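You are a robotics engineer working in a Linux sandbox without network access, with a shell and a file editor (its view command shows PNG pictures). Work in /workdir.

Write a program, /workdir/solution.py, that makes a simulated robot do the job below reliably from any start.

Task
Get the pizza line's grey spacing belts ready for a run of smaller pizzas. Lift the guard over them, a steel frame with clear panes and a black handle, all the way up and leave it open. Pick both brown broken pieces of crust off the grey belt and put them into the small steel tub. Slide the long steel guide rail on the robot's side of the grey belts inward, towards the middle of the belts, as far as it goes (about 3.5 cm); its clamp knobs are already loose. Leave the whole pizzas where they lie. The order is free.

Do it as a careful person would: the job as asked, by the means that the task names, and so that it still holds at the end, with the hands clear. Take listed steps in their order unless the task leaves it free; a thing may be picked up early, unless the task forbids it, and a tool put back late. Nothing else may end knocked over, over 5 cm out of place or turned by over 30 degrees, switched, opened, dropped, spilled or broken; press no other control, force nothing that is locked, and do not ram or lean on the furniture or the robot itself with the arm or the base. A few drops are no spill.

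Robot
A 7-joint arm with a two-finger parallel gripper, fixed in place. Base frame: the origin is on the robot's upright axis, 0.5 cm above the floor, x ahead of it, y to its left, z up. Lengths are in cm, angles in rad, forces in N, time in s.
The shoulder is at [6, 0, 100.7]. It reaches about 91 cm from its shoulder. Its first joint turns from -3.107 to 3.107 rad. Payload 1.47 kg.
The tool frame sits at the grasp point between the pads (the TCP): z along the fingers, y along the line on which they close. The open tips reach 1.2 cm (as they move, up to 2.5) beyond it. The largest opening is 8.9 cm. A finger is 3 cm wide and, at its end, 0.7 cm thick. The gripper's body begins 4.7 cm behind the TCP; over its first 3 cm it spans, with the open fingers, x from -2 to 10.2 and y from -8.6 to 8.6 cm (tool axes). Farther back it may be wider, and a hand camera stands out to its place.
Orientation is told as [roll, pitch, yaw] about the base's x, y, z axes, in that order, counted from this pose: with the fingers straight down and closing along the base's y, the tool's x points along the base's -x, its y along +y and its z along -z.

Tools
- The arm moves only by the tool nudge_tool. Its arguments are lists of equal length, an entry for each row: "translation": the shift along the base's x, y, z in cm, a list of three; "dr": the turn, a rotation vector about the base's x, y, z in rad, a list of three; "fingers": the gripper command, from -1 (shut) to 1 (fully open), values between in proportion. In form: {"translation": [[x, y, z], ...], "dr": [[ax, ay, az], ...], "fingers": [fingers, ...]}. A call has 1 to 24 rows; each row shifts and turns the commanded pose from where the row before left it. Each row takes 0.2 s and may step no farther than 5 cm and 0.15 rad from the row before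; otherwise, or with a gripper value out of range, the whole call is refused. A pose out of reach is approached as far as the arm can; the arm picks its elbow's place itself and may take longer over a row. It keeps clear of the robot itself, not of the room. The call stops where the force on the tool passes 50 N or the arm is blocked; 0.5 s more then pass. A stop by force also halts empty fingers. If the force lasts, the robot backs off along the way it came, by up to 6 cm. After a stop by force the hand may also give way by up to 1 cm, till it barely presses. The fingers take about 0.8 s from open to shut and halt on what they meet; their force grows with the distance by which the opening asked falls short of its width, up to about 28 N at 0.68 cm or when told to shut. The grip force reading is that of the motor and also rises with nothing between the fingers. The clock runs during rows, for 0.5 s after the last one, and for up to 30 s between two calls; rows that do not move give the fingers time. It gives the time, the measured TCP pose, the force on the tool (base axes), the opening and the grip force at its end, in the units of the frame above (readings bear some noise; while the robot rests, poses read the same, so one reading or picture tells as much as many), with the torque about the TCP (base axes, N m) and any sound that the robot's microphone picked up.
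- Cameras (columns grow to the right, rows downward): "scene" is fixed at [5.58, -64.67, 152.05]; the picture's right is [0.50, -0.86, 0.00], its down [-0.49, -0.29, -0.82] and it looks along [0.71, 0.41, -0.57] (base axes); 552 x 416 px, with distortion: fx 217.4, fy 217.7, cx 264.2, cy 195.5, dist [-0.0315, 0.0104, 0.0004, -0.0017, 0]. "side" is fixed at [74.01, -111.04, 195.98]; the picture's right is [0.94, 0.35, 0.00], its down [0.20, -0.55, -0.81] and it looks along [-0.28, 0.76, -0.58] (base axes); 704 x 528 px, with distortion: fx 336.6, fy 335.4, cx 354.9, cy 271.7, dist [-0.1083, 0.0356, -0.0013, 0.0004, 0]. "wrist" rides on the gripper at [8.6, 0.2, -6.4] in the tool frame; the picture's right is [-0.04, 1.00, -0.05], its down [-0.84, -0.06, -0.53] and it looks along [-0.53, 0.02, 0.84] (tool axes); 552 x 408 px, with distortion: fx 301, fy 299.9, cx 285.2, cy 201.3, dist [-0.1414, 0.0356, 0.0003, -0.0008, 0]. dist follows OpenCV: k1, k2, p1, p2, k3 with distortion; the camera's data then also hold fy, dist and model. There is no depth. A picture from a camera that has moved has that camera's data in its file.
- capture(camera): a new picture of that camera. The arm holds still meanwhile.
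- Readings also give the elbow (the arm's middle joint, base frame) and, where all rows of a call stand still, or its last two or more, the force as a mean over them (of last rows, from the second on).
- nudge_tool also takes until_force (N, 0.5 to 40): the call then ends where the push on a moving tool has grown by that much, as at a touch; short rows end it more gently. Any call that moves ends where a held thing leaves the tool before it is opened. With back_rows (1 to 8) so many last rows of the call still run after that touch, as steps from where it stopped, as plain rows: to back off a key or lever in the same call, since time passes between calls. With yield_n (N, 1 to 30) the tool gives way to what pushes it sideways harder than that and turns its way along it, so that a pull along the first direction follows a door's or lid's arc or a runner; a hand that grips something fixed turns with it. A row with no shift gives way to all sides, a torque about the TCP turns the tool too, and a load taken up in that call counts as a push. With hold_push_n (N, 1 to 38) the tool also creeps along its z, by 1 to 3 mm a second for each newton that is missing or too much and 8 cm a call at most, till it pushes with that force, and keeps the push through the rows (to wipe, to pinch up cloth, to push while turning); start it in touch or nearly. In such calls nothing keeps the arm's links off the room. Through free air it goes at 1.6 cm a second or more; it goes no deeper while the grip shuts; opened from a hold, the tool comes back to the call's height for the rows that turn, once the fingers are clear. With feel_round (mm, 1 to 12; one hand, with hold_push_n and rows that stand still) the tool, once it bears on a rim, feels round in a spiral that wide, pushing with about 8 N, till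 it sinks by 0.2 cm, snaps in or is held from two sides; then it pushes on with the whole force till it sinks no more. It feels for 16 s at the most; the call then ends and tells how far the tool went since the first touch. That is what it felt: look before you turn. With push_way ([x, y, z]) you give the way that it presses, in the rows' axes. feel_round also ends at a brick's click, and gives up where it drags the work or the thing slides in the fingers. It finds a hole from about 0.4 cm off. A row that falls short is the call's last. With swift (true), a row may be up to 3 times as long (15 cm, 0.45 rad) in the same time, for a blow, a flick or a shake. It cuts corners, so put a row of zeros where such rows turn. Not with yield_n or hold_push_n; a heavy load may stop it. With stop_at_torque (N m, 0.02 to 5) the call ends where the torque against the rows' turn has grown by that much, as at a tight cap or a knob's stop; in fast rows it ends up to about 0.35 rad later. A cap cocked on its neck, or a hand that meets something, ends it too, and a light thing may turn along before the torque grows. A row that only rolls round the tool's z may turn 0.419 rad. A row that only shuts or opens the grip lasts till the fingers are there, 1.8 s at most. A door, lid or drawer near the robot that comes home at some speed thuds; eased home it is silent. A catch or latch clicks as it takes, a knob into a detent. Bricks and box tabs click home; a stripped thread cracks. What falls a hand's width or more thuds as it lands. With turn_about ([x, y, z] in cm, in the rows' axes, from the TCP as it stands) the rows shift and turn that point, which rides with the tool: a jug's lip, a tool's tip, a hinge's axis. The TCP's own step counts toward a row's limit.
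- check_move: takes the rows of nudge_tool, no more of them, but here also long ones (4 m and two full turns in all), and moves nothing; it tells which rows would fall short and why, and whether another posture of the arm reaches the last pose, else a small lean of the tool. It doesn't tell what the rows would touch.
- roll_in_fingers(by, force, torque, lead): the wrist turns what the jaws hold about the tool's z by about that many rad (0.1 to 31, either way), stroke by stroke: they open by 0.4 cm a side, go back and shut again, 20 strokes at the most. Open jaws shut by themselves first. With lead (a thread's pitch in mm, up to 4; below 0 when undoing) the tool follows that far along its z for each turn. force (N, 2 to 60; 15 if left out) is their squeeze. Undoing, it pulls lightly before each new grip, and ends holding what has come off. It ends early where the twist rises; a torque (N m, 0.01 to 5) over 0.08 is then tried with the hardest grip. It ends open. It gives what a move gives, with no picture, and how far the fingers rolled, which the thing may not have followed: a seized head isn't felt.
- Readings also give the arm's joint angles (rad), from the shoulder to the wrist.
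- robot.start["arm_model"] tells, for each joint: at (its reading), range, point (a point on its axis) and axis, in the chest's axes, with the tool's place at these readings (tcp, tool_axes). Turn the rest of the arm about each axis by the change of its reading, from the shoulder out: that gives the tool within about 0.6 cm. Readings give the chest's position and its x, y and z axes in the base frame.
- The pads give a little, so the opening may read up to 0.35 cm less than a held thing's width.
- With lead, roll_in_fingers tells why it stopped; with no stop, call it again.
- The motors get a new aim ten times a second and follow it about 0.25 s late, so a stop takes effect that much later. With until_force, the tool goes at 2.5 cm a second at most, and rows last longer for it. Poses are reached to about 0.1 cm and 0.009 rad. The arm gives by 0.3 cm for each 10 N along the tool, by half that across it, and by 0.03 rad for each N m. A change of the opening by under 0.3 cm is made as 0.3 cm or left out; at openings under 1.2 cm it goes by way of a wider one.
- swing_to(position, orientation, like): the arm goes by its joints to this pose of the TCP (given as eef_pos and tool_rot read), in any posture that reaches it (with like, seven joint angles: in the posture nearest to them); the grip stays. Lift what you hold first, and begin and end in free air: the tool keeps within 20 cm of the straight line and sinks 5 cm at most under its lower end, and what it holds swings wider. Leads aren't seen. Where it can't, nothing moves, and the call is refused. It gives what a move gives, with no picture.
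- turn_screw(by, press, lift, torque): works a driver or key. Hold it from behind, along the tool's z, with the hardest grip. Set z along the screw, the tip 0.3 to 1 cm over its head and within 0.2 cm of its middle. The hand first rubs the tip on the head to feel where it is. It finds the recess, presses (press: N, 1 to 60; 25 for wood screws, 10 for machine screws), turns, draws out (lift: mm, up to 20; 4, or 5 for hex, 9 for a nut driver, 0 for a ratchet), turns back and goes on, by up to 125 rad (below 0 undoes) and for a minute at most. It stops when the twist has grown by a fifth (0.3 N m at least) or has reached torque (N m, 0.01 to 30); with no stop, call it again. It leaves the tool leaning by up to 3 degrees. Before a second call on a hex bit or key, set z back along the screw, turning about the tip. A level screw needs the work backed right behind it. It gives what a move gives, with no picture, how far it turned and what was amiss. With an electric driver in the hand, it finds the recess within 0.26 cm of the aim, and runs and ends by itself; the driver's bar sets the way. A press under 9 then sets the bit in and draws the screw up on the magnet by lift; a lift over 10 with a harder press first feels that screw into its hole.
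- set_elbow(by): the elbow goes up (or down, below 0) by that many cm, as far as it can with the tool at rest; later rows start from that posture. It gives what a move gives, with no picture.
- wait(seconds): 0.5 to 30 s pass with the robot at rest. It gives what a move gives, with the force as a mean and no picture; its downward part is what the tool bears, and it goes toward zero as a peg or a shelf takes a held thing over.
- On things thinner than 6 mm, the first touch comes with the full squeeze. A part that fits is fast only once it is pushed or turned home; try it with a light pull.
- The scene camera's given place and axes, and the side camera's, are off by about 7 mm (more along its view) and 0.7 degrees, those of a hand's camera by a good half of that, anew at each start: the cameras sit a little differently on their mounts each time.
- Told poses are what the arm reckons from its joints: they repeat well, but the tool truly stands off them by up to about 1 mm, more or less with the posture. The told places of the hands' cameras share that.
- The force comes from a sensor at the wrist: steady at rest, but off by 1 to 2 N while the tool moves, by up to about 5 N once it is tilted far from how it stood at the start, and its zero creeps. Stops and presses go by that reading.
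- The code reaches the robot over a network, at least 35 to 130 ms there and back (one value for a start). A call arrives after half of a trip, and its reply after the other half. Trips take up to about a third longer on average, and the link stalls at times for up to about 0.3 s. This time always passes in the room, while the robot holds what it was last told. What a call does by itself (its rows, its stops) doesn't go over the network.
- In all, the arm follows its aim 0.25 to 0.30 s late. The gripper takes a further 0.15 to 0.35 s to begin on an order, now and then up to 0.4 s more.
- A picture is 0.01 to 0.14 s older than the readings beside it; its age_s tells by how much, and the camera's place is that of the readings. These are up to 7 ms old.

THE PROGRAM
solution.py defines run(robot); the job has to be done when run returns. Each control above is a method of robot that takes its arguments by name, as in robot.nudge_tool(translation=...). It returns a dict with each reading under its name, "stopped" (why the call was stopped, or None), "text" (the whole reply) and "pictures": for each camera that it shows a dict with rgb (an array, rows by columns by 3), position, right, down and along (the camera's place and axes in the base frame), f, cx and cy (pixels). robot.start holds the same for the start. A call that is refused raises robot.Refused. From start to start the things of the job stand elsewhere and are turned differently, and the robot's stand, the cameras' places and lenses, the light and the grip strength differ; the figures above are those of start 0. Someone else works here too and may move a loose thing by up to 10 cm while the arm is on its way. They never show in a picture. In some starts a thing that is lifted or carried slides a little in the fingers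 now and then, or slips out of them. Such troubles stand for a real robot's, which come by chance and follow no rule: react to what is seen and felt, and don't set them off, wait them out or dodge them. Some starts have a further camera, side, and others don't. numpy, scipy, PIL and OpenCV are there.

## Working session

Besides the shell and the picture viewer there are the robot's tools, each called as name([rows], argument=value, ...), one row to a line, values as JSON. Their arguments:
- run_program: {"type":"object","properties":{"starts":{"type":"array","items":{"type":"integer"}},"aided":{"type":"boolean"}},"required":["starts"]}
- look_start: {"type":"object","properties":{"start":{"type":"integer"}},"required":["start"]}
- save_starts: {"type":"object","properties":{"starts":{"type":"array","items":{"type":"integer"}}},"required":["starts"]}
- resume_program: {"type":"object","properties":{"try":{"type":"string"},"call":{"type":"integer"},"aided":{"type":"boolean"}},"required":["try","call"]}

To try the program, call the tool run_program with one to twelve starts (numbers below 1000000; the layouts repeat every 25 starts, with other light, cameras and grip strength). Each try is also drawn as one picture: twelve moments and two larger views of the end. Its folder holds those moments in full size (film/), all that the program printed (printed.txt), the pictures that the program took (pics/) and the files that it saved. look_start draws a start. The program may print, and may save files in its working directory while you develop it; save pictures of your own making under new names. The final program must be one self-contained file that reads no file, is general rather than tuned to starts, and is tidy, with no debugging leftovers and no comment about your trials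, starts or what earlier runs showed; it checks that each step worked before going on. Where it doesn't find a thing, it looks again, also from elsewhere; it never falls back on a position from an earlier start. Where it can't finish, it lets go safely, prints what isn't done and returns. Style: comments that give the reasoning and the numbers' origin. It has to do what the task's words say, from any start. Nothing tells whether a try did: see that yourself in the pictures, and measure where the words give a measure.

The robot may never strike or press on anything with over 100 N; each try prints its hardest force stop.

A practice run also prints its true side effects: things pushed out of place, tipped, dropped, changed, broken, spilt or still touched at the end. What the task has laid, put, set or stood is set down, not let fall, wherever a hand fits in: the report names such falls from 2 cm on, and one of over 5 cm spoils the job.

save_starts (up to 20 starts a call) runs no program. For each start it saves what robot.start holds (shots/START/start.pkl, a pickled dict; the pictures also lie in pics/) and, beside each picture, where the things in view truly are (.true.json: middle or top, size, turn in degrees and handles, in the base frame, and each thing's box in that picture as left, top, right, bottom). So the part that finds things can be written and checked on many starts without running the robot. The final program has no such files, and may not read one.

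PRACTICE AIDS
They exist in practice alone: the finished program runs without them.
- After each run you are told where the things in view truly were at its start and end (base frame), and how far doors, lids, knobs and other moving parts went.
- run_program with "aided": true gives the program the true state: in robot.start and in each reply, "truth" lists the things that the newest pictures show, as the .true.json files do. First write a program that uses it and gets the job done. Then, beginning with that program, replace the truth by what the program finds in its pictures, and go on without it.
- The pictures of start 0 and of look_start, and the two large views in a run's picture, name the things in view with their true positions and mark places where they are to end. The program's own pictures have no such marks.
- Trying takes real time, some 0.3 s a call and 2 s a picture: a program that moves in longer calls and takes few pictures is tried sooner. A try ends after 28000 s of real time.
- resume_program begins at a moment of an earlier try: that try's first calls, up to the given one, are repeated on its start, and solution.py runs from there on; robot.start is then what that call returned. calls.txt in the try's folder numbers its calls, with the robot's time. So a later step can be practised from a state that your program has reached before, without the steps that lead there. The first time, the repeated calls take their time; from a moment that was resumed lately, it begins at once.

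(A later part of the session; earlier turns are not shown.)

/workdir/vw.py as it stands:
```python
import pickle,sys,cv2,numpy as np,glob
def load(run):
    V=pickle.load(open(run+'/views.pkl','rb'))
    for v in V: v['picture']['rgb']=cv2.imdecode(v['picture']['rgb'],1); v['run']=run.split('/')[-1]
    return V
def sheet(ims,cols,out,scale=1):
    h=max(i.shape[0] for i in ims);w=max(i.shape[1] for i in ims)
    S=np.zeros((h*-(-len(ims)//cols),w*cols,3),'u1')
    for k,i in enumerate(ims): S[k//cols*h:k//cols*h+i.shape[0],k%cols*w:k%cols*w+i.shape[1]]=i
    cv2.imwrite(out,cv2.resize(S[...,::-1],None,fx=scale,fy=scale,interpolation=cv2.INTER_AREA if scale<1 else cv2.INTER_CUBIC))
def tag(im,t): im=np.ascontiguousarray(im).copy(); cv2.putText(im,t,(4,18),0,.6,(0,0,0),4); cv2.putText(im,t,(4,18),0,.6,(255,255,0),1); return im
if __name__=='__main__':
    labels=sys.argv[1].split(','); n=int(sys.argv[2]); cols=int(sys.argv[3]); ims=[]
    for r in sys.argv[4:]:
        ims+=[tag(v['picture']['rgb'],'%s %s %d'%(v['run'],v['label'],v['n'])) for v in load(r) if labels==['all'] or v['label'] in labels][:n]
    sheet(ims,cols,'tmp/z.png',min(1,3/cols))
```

run_program(starts=[407,411,412,419,421,400,403,404,406,413,415,424])

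```text
start 407: the program ran to its end; ended at 205 s after 95 calls; force stops 0; side effects: none; picture: runs/020_start407/film.png
truly, at the start (base frame, cm): guard lid middle [107.7, 18.6, 115.0], turned to -0.0 degrees (shut 0.0, open 52.0); piece of crust middle [71.2, -21.8, 90.3]; scrap tub middle [31.6, -63.1, 93.4], turned -33.0 degrees; piece of crust middle [78.0, -30.6, 90.2]; aisle side guide rail middle [92.0, 17.8, 96.5], slid to 0.0 (shut 0.0, open 3.5); aisle side entry clamp knob middle [70.1, -5.2, 106.4], turned to 180.0 degrees (shut 0.0, open 180.0)
truly, at the end (base frame, cm): guard lid middle [115.3, 11.6, 158.4], turned to 52.0 degrees (shut 0.0, open 52.0); piece of crust middle [30.0, -63.8, 90.6]; scrap tub middle [31.6, -63.1, 93.4], turned -33.0 degrees; piece of crust middle [31.6, -65.1, 91.2]; aisle side guide rail middle [94.6, 15.5, 96.5], slid to 3.5 (shut 0.0, open 3.5)
truly, parts that move: guard lid turns from 0 (shut) to 52 (open) degrees: -0 at the start, -0 to 52 on the way, 52 at the end; aisle side guide rail slides from 0 (shut) to 35 (open) mm: 0 at the start, 0 to 35 on the way, 35 at the end; aisle side entry clamp knob turns from 0 (shut) to 180 (open) degrees: 180 at the start, 180 to 180 on the way, 180 at the end; first air knob turns from 0 (shut) to 270 (open) degrees: 180 at the start, 180 to 180 on the way, 180 at the end; second air knob turns from 0 (shut) to 270 (open) degrees: 180 at the start, 180 to 180 on the way, 180 at the end; cabinet side entry clamp knob turns from 0 (shut) to 180 (open) degrees: 0 at the start, 0 to 0 on the way, 0 at the end
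cpu 21 t 205.0 calls 95

start 411: the program ran to its end; ended at 198 s after 95 calls; force stops 0; side effects: none; picture: runs/020_start411/film.png
truly, at the start (base frame, cm): guard lid middle [108.3, 21.8, 121.6], turned to 6.7 degrees (shut 0.0, open 52.0); piece of crust middle [73.9, -20.3, 91.0]; scrap tub middle [38.8, -66.6, 94.4], turned -83.0 degrees; piece of crust middle [80.9, -28.9, 91.0]; aisle side guide rail middle [93.4, 20.0, 97.2], slid to 0.0 (shut 0.0, open 3.5); aisle side entry clamp knob middle [72.2, -3.8, 107.2], turned to 180.0 degrees (shut 0.0, open 180.0)
truly, at the end (base frame, cm): guard lid middle [116.9, 14.5, 159.1], turned to 52.0 degrees (shut 0.0, open 52.0); piece of crust middle [39.2, -68.9, 91.4]; scrap tub middle [38.8, -66.6, 94.4], turned -83.0 degrees; piece of crust middle [41.2, -68.9, 92.1]; aisle side guide rail middle [96.0, 17.7, 97.2], slid to 3.5 (shut 0.0, open 3.5)
truly, parts that move: guard lid turns from 0 (shut) to 52 (open) degrees: 6.7 at the start, 6.7 to 52 on the way, 52 at the end; aisle side guide rail slides from 0 (shut) to 35 (open) mm: 0 at the start, 0 to 35 on the way, 35 at the end; aisle side entry clamp knob turns from 0 (shut) to 180 (open) degrees: 180 at the start, 180 to 180 on the way, 180 at the end; first air knob turns from 0 (shut) to 270 (open) degrees: 180 at the start, 180 to 180 on the way, 180 at the end; second air knob turns from 0 (shut) to 270 (open) degrees: 180 at the start, 180 to 180 on the way, 180 at the end; cabinet side entry clamp knob turns from 0 (shut) to 180 (open) degrees: 0 at the start, 0 to 0 on the way, 0 at the end
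cpu 19 t 198.3 calls 95

start 412: the program ran to its end; ended at 211 s after 97 calls; force stops 0; side effects: none; picture: runs/020_start412/film.png
truly, at the start (base frame, cm): guard lid middle [109.1, 11.8, 116.2], turned to -0.0 degrees (shut 0.0, open 52.0); piece of crust middle [69.2, -25.3, 91.4]; scrap tub middle [28.5, -63.7, 94.7], turned -107.0 degrees; piece of crust middle [75.1, -34.6, 91.3]; aisle side guide rail middle [93.4, 12.4, 97.6], slid to 0.0 (shut 0.0, open 3.5); aisle side entry clamp knob middle [69.5, -8.7, 107.6], turned to 180.0 degrees (shut 0.0, open 180.0)
truly, at the end (base frame, cm): guard lid middle [116.0, 4.2, 159.5], turned to 52.0 degrees (shut 0.0, open 52.0); piece of crust middle [27.9, -64.9, 91.8]; scrap tub middle [28.5, -63.7, 94.7], turned -107.0 degrees; piece of crust middle [27.1, -62.7, 92.9]; aisle side guide rail middle [95.7, 9.8, 97.6], slid to 3.5 (shut 0.0, open 3.5)
truly, parts that move: guard lid turns from 0 (shut) to 52 (open) degrees: -0 at the start, -0 to 52 on the way, 52 at the end; aisle side guide rail slides from 0 (shut) to 35 (open) mm: 0 at the start, 0 to 35 on the way, 35 at the end; aisle side entry clamp knob turns from 0 (shut) to 180 (open) degrees: 180 at the start, 180 to 180 on the way, 180 at the end; first air knob turns from 0 (shut) to 270 (open) degrees: 180 at the start, 180 to 180 on the way, 180 at the end; second air knob turns from 0 (shut) to 270 (open) degrees: 180 at the start, 180 to 180 on the way, 180 at the end; cabinet side entry clamp knob turns from 0 (shut) to 180 (open) degrees: 0 at the start, 0 to 0 on the way, 0 at the end
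cpu 20 t 211.1 calls 97

start 419: the program ran to its end; ended at 319 s after 212 calls; force stops 0; side effects: none; picture: runs/020_start419/film.png
truly, at the start (base frame, cm): guard lid middle [92.3, 12.0, 115.3], turned to -0.0 degrees (shut 0.0, open 52.0); piece of crust middle [56.2, -28.7, 90.6]; scrap tub middle [14.8, -64.0, 93.8], turned 59.0 degrees; piece of crust middle [63.0, -37.4, 90.5]; aisle side guide rail middle [76.5, 11.2, 96.8], slid to 0.0 (shut 0.0, open 3.5); aisle side entry clamp knob middle [54.9, -12.1, 106.7], turned to 180.0 degrees (shut 0.0, open 180.0)
truly, at the end (base frame, cm): guard lid middle [92.3, 12.0, 115.3], turned to -0.0 degrees (shut 0.0, open 52.0); piece of crust middle [13.0, -64.7, 91.0]; scrap tub middle [14.8, -64.0, 93.8], turned 59.0 degrees; piece of crust middle [14.9, -65.6, 91.6]; aisle side guide rail middle [79.1, 8.8, 96.8], slid to 3.5 (shut 0.0, open 3.5)
truly, parts that move: guard lid turns from 0 (shut) to 52 (open) degrees: -0 at the start, -0 to -0 on the way, -0 at the end; aisle side guide rail slides from 0 (shut) to 35 (open) mm: 0 at the start, 0 to 35 on the way, 35 at the end; aisle side entry clamp knob turns from 0 (shut) to 180 (open) degrees: 180 at the start, 180 to 180 on the way, 180 at the end; second air knob turns from 0 (shut) to 270 (open) degrees: 180 at the start, 180 to 180 on the way, 180 at the end; first air knob turns from 0 (shut) to 270 (open) degrees: 180 at the start, 180 to 180 on the way, 180 at the end
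REFUSED swing_to [ 1.78 -0.33 -0.02  2.34 -1.84  2.48  0.09]
TROUBLE no room for the arm there
TROUBLE the guard's handle is not to be seen
TROUBLE the guard's handle is not to be seen
TROUBLE the guard's handle is not to be seen
TROUBLE the guard's handle is not to be seen
Not done: opening the guard; the guard's handle is not to be seen.
cpu 47 t 319.1 calls 211

start 421: the program ran to its end; ended at 204 s after 99 calls; force stops 0; side effects: none; picture: runs/020_start421/film.png
truly, at the start (base frame, cm): guard lid middle [110.3, 7.2, 114.8], turned to -0.0 degrees (shut 0.0, open 52.0); piece of crust middle [69.3, -28.6, 90.1]; scrap tub middle [29.4, -69.4, 93.2], turned -123.0 degrees; piece of crust middle [74.9, -38.1, 90.0]; aisle side guide rail middle [94.6, 8.4, 96.3], slid to 0.0 (shut 0.0, open 3.5)
truly, at the end (base frame, cm): guard lid middle [117.0, -0.6, 158.2], turned to 52.0 degrees (shut 0.0, open 52.0); piece of crust middle [28.3, -69.9, 90.5]; scrap tub middle [29.4, -69.4, 93.2], turned -123.0 degrees; piece of crust middle [29.8, -71.2, 91.3]; aisle side guide rail middle [96.9, 5.7, 96.3], slid to 3.5 (shut 0.0, open 3.5)
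truly, parts that move: guard lid turns from 0 (shut) to 52 (open) degrees: -0 at the start, -0 to 52 on the way, 52 at the end; aisle side guide rail slides from 0 (shut) to 35 (open) mm: 0 at the start, 0 to 35 on the way, 35 at the end; aisle side entry clamp knob turns from 0 (shut) to 180 (open) degrees: 180 at the start, 180 to 180 on the way, 180 at the end; first air knob turns from 0 (shut) to 270 (open) degrees: 180 at the start, 180 to 180 on the way, 180 at the end; second air knob turns from 0 (shut) to 270 (open) degrees: 180 at the start, 180 to 180 on the way, 180 at the end; cabinet side entry clamp knob turns from 0 (shut) to 180 (open) degrees: 0 at the start, 0 to 0 on the way, 0 at the end
cpu 22 t 204.1 calls 99

start 400: the program ran to its end; ended at 192 s after 93 calls; force stops 0; side effects: none; picture: runs/020_start400/film.png
truly, at the start (base frame, cm): guard lid middle [118.7, 14.4, 120.4], turned to 6.3 degrees (shut 0.0, open 52.0); piece of crust middle [81.9, -25.8, 90.1]; scrap tub middle [46.6, -68.0, 93.5], turned -46.0 degrees; piece of crust middle [88.5, -34.7, 90.1]; aisle side guide rail middle [103.6, 13.4, 96.3], slid to 0.0 (shut 0.0, open 3.5)
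truly, at the end (base frame, cm): guard lid middle [126.8, 6.7, 158.2], turned to 52.0 degrees (shut 0.0, open 52.0); piece of crust middle [47.1, -70.9, 90.5]; scrap tub middle [46.6, -68.0, 93.5], turned -46.0 degrees; piece of crust middle [45.6, -68.4, 91.0]; aisle side guide rail middle [106.1, 11.0, 96.3], slid to 3.5 (shut 0.0, open 3.5)
truly, parts that move: guard lid turns from 0 (shut) to 52 (open) degrees: 6.3 at the start, 6.3 to 52 on the way, 52 at the end; aisle side guide rail slides from 0 (shut) to 35 (open) mm: 0 at the start, 0 to 35 on the way, 35 at the end; aisle side entry clamp knob turns from 0 (shut) to 180 (open) degrees: 180 at the start, 180 to 180 on the way, 180 at the end; first air knob turns from 0 (shut) to 270 (open) degrees: 180 at the start, 180 to 180 on the way, 180 at the end; second air knob turns from 0 (shut) to 270 (open) degrees: 180 at the start, 180 to 180 on the way, 180 at the end; cabinet side entry clamp knob turns from 0 (shut) to 180 (open) degrees: 0 at the start, 0 to 0 on the way, 0 at the end
cpu 16 t 191.8 calls 93

start 403: the program ran to its end; ended at 183 s after 89 calls; force stops 0; side effects: none; picture: runs/020_start403/film.png
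truly, at the start (base frame, cm): guard lid middle [77.8, 81.1, 121.5], turned to 6.6 degrees (shut 0.0, open 52.0); piece of crust middle [74.4, 26.8, 90.9]; scrap tub middle [70.7, -29.9, 94.2], turned -6.0 degrees; piece of crust middle [85.1, 23.9, 90.9]; aisle side guide rail middle [66.7, 70.9, 97.1], slid to 0.0 (shut 0.0, open 3.5)
truly, at the end (base frame, cm): guard lid middle [89.0, 80.2, 159.0], turned to 52.0 degrees (shut 0.0, open 52.0); piece of crust middle [69.8, -24.9, 91.3]; scrap tub middle [70.7, -29.9, 94.2], turned -6.0 degrees; piece of crust middle [71.5, -31.1, 91.3]; aisle side guide rail middle [70.2, 70.6, 97.1], slid to 3.5 (shut 0.0, open 3.5)
truly, parts that move: guard lid turns from 0 (shut) to 52 (open) degrees: 6.6 at the start, 6.6 to 52 on the way, 52 at the end; aisle side guide rail slides from 0 (shut) to 35 (open) mm: 0 at the start, 0 to 35 on the way, 35 at the end; aisle side entry clamp knob turns from 0 (shut) to 180 (open) degrees: 180 at the start, 180 to 180 on the way, 180 at the end; first air knob turns from 0 (shut) to 270 (open) degrees: 180 at the start, 180 to 180 on the way, 180 at the end; second air knob turns from 0 (shut) to 270 (open) degrees: 180 at the start, 180 to 180 on the way, 180 at the end; cabinet side entry clamp knob turns from 0 (shut) to 180 (open) degrees: 0 at the start, 0 to 0 on the way, 0 at the end
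Trying again: the crust is not between the fingers.
cpu 18 t 183.3 calls 89

start 404: the program ran to its end; ended at 214 s after 99 calls; force stops 0; side effects: none; picture: runs/020_start404/film.png
truly, at the start (base frame, cm): guard lid middle [79.1, 80.8, 115.5], turned to -0.0 degrees (shut 0.0, open 52.0); piece of crust middle [73.4, 26.7, 90.7]; scrap tub middle [70.5, -31.8, 93.9], turned -167.0 degrees; piece of crust middle [84.0, 23.5, 90.7]; aisle side guide rail middle [66.8, 71.0, 96.9], slid to 0.0 (shut 0.0, open 3.5)
truly, at the end (base frame, cm): guard lid middle [89.3, 79.6, 158.8], turned to 52.0 degrees (shut 0.0, open 52.0); piece of crust middle [70.9, -28.5, 91.1]; scrap tub middle [70.5, -31.8, 93.9], turned -167.0 degrees; piece of crust middle [71.2, -33.8, 91.1]; aisle side guide rail middle [70.3, 70.6, 96.9], slid to 3.5 (shut 0.0, open 3.5)
truly, parts that move: guard lid turns from 0 (shut) to 52 (open) degrees: -0 at the start, -0 to 52 on the way, 52 at the end; aisle side guide rail slides from 0 (shut) to 35 (open) mm: 0 at the start, 0 to 35 on the way, 35 at the end; aisle side entry clamp knob turns from 0 (shut) to 180 (open) degrees: 180 at the start, 180 to 180 on the way, 180 at the end; first air knob turns from 0 (shut) to 270 (open) degrees: 180 at the start, 180 to 180 on the way, 180 at the end; second air knob turns from 0 (shut) to 270 (open) degrees: 180 at the start, 180 to 180 on the way, 180 at the end; cabinet side entry clamp knob turns from 0 (shut) to 180 (open) degrees: 0 at the start, 0 to 0 on the way, 0 at the end
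cpu 19 t 213.4 calls 99

start 406: the program ran to its end; ended at 198 s after 95 calls; force stops 0; side effects: none; picture: runs/020_start406/film.png
truly, at the start (base frame, cm): guard lid middle [117.7, 0.0, 115.3], turned to -0.0 degrees (shut 0.0, open 52.0); piece of crust middle [75.3, -34.1, 90.5]; scrap tub middle [27.3, -68.0, 93.9], turned -16.0 degrees; piece of crust middle [80.6, -43.9, 90.5]; aisle side guide rail middle [102.1, 1.8, 96.7], slid to 0.0 (shut 0.0, open 3.5)
truly, at the end (base frame, cm): guard lid middle [124.1, -8.0, 158.6], turned to 52.0 degrees (shut 0.0, open 52.0); piece of crust middle [26.4, -70.0, 90.9]; scrap tub middle [27.3, -68.0, 93.9], turned -16.0 degrees; piece of crust middle [26.5, -67.9, 92.0]; aisle side guide rail middle [104.2, -1.0, 96.7], slid to 3.5 (shut 0.0, open 3.5)
truly, parts that move: guard lid turns from 0 (shut) to 52 (open) degrees: -0 at the start, -0 to 52 on the way, 52 at the end; aisle side guide rail slides from 0 (shut) to 35 (open) mm: 0 at the start, 0 to 35 on the way, 35 at the end; aisle side entry clamp knob turns from 0 (shut) to 180 (open) degrees: 180 at the start, 180 to 180 on the way, 180 at the end; first air knob turns from 0 (shut) to 270 (open) degrees: 180 at the start, 180 to 180 on the way, 180 at the end; second air knob turns from 0 (shut) to 270 (open) degrees: 180 at the start, 180 to 180 on the way, 180 at the end; cabinet side entry clamp knob turns from 0 (shut) to 180 (open) degrees: 0 at the start, 0 to 0 on the way, 0 at the end; crumb drawer slides from 0 (shut) to 740 (open) mm: 0 at the start, 0 to 0 on the way, 0 at the end
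cpu 17 t 198.0 calls 95

start 413: the program ran to its end; ended at 204 s after 93 calls; force stops 0; side effects: none; picture: runs/020_start413/film.png
truly, at the start (base frame, cm): guard lid middle [106.7, 11.5, 115.1], turned to -0.0 degrees (shut 0.0, open 52.0); piece of crust middle [70.0, -28.8, 90.4]; scrap tub middle [33.0, -72.8, 93.6], turned 44.0 degrees; piece of crust middle [76.8, -37.6, 90.3]; aisle side guide rail middle [90.9, 10.8, 96.5], slid to 0.0 (shut 0.0, open 3.5)
truly, at the end (base frame, cm): guard lid middle [114.2, 4.5, 158.5], turned to 52.0 degrees (shut 0.0, open 52.0); piece of crust middle [32.0, -73.5, 90.7]; scrap tub middle [33.0, -72.8, 93.6], turned 44.0 degrees; piece of crust middle [31.8, -71.7, 91.8]; aisle side guide rail middle [93.5, 8.5, 96.5], slid to 3.5 (shut 0.0, open 3.5)
truly, parts that move: guard lid turns from 0 (shut) to 52 (open) degrees: -0 at the start, -0 to 52 on the way, 52 at the end; aisle side guide rail slides from 0 (shut) to 35 (open) mm: 0 at the start, 0 to 35 on the way, 35 at the end; aisle side entry clamp knob turns from 0 (shut) to 180 (open) degrees: 180 at the start, 180 to 180 on the way, 180 at the end; first air knob turns from 0 (shut) to 270 (open) degrees: 180 at the start, 180 to 180 on the way, 180 at the end; second air knob turns from 0 (shut) to 270 (open) degrees: 180 at the start, 180 to 180 on the way, 180 at the end; cabinet side entry clamp knob turns from 0 (shut) to 180 (open) degrees: 0 at the start, 0 to 0 on the way, 0 at the end; crumb drawer slides from 0 (shut) to 740 (open) mm: 0 at the start, 0 to 0 on the way, 0 at the end
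cpu 20 t 203.7 calls 93

start 415: the program ran to its end; ended at 252 s after 121 calls; force stops 0; side effects: none; picture: runs/020_start415/film.png
truly, at the start (base frame, cm): guard lid middle [106.3, 6.1, 120.9], turned to 6.3 degrees (shut 0.0, open 52.0); piece of crust middle [70.2, -34.7, 90.6]; scrap tub middle [25.2, -69.2, 93.8], turned -143.0 degrees; piece of crust middle [76.9, -43.5, 90.5]; aisle side guide rail middle [91.2, 4.9, 96.7], slid to 0.0 (shut 0.0, open 3.5); aisle side entry clamp knob middle [69.2, -18.1, 106.7], turned to 180.0 degrees (shut 0.0, open 180.0)
truly, at the end (base frame, cm): guard lid middle [114.5, -1.5, 158.7], turned to 52.0 degrees (shut 0.0, open 52.0); piece of crust middle [26.6, -68.3, 90.9]; scrap tub middle [25.2, -69.2, 93.8], turned -143.0 degrees; piece of crust middle [23.9, -71.8, 90.9]; aisle side guide rail middle [93.8, 2.5, 96.7], slid to 3.5 (shut 0.0, open 3.5)
truly, parts that move: guard lid turns from 0 (shut) to 52 (open) degrees: 6.3 at the start, 6.3 to 52 on the way, 52 at the end; aisle side guide rail slides from 0 (shut) to 35 (open) mm: 0 at the start, 0 to 35 on the way, 35 at the end; aisle side entry clamp knob turns from 0 (shut) to 180 (open) degrees: 180 at the start, 180 to 180 on the way, 180 at the end; first air knob turns from 0 (shut) to 270 (open) degrees: 180 at the start, 180 to 180 on the way, 180 at the end; second air knob turns from 0 (shut) to 270 (open) degrees: 180 at the start, 180 to 180 on the way, 180 at the end; cabinet side entry clamp knob turns from 0 (shut) to 180 (open) degrees: 0 at the start, 0 to 0 on the way, 0 at the end
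Trying again: the crust is not between the fingers.
picked at [  6.97 -55.82  -0.  ]
cpu 26 t 251.7 calls 121

start 424: the program ran to its end; ended at 193 s after 95 calls; force stops 0; side effects: none; picture: runs/020_start424/film.png
truly, at the start (base frame, cm): guard lid middle [73.1, 85.7, 125.3], turned to 10.4 degrees (shut 0.0, open 52.0); piece of crust middle [73.4, 31.3, 91.4]; scrap tub middle [67.0, -27.0, 94.5], turned 33.0 degrees; piece of crust middle [84.3, 29.1, 91.4]; aisle side guide rail middle [62.9, 74.8, 97.6], slid to 0.0 (shut 0.0, open 3.5)
truly, at the end (base frame, cm): guard lid middle [84.6, 85.5, 159.5], turned to 52.0 degrees (shut 0.0, open 52.0); piece of crust middle [67.0, -28.2, 91.8]; scrap tub middle [67.0, -27.0, 94.5], turned 33.0 degrees; piece of crust middle [66.9, -27.6, 93.0]; aisle side guide rail middle [66.4, 74.7, 97.6], slid to 3.5 (shut 0.0, open 3.5)
truly, parts that move: guard lid turns from 0 (shut) to 52 (open) degrees: 10.4 at the start, 10.4 to 52 on the way, 52 at the end; aisle side guide rail slides from 0 (shut) to 35 (open) mm: 0 at the start, 0 to 35 on the way, 35 at the end; aisle side entry clamp knob turns from 0 (shut) to 180 (open) degrees: 180 at the start, 180 to 180 on the way, 180 at the end; first air knob turns from 0 (shut) to 270 (open) degrees: 180 at the start, 180 to 180 on the way, 180 at the end; second air knob turns from 0 (shut) to 270 (open) degrees: 180 at the start, 180 to 180 on the way, 180 at the end; cabinet side entry clamp knob turns from 0 (shut) to 180 (open) degrees: 0 at the start, 0 to 0 on the way, 0 at the end
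cpu 18 t 193.3 calls 95
```

```bash
cd /workdir && python3 vw.py survey,guard 16 4 runs/020_start419; sed 's/ F\[[^]]*\]//' runs/020_start419/spy.txt | head -32 | cut -c1-230
```

```text
1 nudge_tool  t2 p[ 42.16   9.46 122.95] w0.00 g23 q[ 1.44 -0.38 -0.84  1.48 -0.29  1.91 -2.6 ]
2 swing_to  t5 p[ 32.22  20.6  139.93] w0.00 g22 q[ 1.07 -0.48 -0.17  1.36 -0.21  1.69 -2.06]
3 swing_to  t7 p[ 34.65  -2.69 146.24] w0.00 g23 q[ 0.46 -0.67 -0.25  1.39 -0.13  1.55 -1.75]
4 swing_to  t9 p[ 18.45 -24.05 138.7 ] w0.00 g23 q[-0.13 -0.87 -0.33  1.59 -0.34  1.68 -1.45]
5 swing_to  t11 p[ 36.42 -20.26 139.66] w0.00 g23 q[-0.36 -0.57 -0.13  1.58 -0.07  1.37 -1.38]
6 swing_to  t13 p[ 37.37 -26.91 138.76] w0.00 g22 q[-0.68 -0.48 -0.07  1.6   0.12  1.24 -0.95]
7 swing_to  t14 p[ 34.81 -36.37 137.59] w0.00 g23 q[-1.06 -0.4   0.02  1.64  0.35  1.1  -0.54]
8 swing_to  t15 p[ 33.38 -36.67 118.42] w0.00 g22 q[-1.33 -0.47  0.27  2.05  0.33  1.03 -0.29]
9 swing_to  t17 p[ 21.37 -43.27 127.08] w0.00 g23 q[-1.65 -0.59  0.27  2.06  0.38  0.84 -0.31]
10 capture {'camera': 'wrist'} survey cpu2
11 swing_to  t19 p[ 30.49 -41.21 129.03] w0.00 g23 q[-1.31 -0.41  0.17  1.81  0.22  1.03 -0.19]
12 swing_to  t21 p[ 38.67 -38.23 129.59] w0.00 g23 q[-0.92 -0.22  0.03  1.56  0.04  1.21 -0.07]
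13 capture {'camera': 'wrist'} survey cpu3
14 swing_to  t26 p[ 21.01 -30.67 138.31] w0.00 g23 q[-0.26 -0.6  -0.42  1.44 -0.29  1.66 -0.  ]
15 swing_to  t28 p[ 32.23  -1.8  145.92] w0.00 g23 q[ 0.12 -0.74 -0.13  1.5   0.07  1.5   0.32]
16 swing_to  t30 p[ 33.79  33.38 116.78] w0.00 g23 q[ 0.65 -0.28  0.15  1.81  0.12  1.41  0.39]
17 swing_to  t31 p[ 31.34  26.04 101.95] w0.00 g22 q[ 0.89 -0.11  0.15  2.03 -0.36  1.6   0.67]
18 swing_to  t32 p[32.11 20.72 98.29] w0.00 g22 q[ 0.98  0.06  0.3   2.25 -0.84  1.8   0.96]
19 capture {'camera': 'wrist'} guard cpu5
20 swing_to  t35 p[ 29.17  16.82 102.72] w0.00 g22 q[ 1.29 -0.59  0.01  2.58 -0.81  1.58  0.55]
21 capture {'camera': 'wrist'} guard cpu5
22 swing_to  t37 p[ 33.63  18.52 102.69] w0.00 g23 q[ 1.16 -0.24 -0.03  2.28 -0.74  1.66  0.7 ]
23 capture {'camera': 'wrist'} guard cpu6
24 swing_to  t38 p[ 28.36  21.46 110.36] w0.00 g23 q[ 1.63 -0.23 -0.14  2.21 -0.92  2.02  0.67]
25 swing_to  t40 p[ 21.31  23.46 118.94] w0.00 g23 q[ 2.14 -0.21 -0.3   2.14 -1.09  2.38  0.64]
26 capture {'camera': 'wrist'} guard cpu6
27 swing_to  t41 p[ 26.71  26.14 119.04] w0.00 g23 q[ 2.36  0.15 -0.91  1.82 -1.    2.3   0.55]
28 capture {'camera': 'wrist'} guard cpu6
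29 swing_to  t43 p[ 25.83  25.41 119.32] w0.00 g23 q[ 2.   -0.08 -0.41  1.88 -1.    2.29  0.49]
30 swing_to  t44 p[ 22.46  22.45 123.99] w0.00 g22 q[ 1.7  -0.32  0.02  1.94 -1.    2.27  0.43]
31 capture {'camera': 'wrist'} guard cpu6
32 swing_to  t46 p[ 25.03  21.28 129.13] w0.00 g22 q[ 1.65 -0.32  0.07  2.13 -1.4   2.35  0.25]
```

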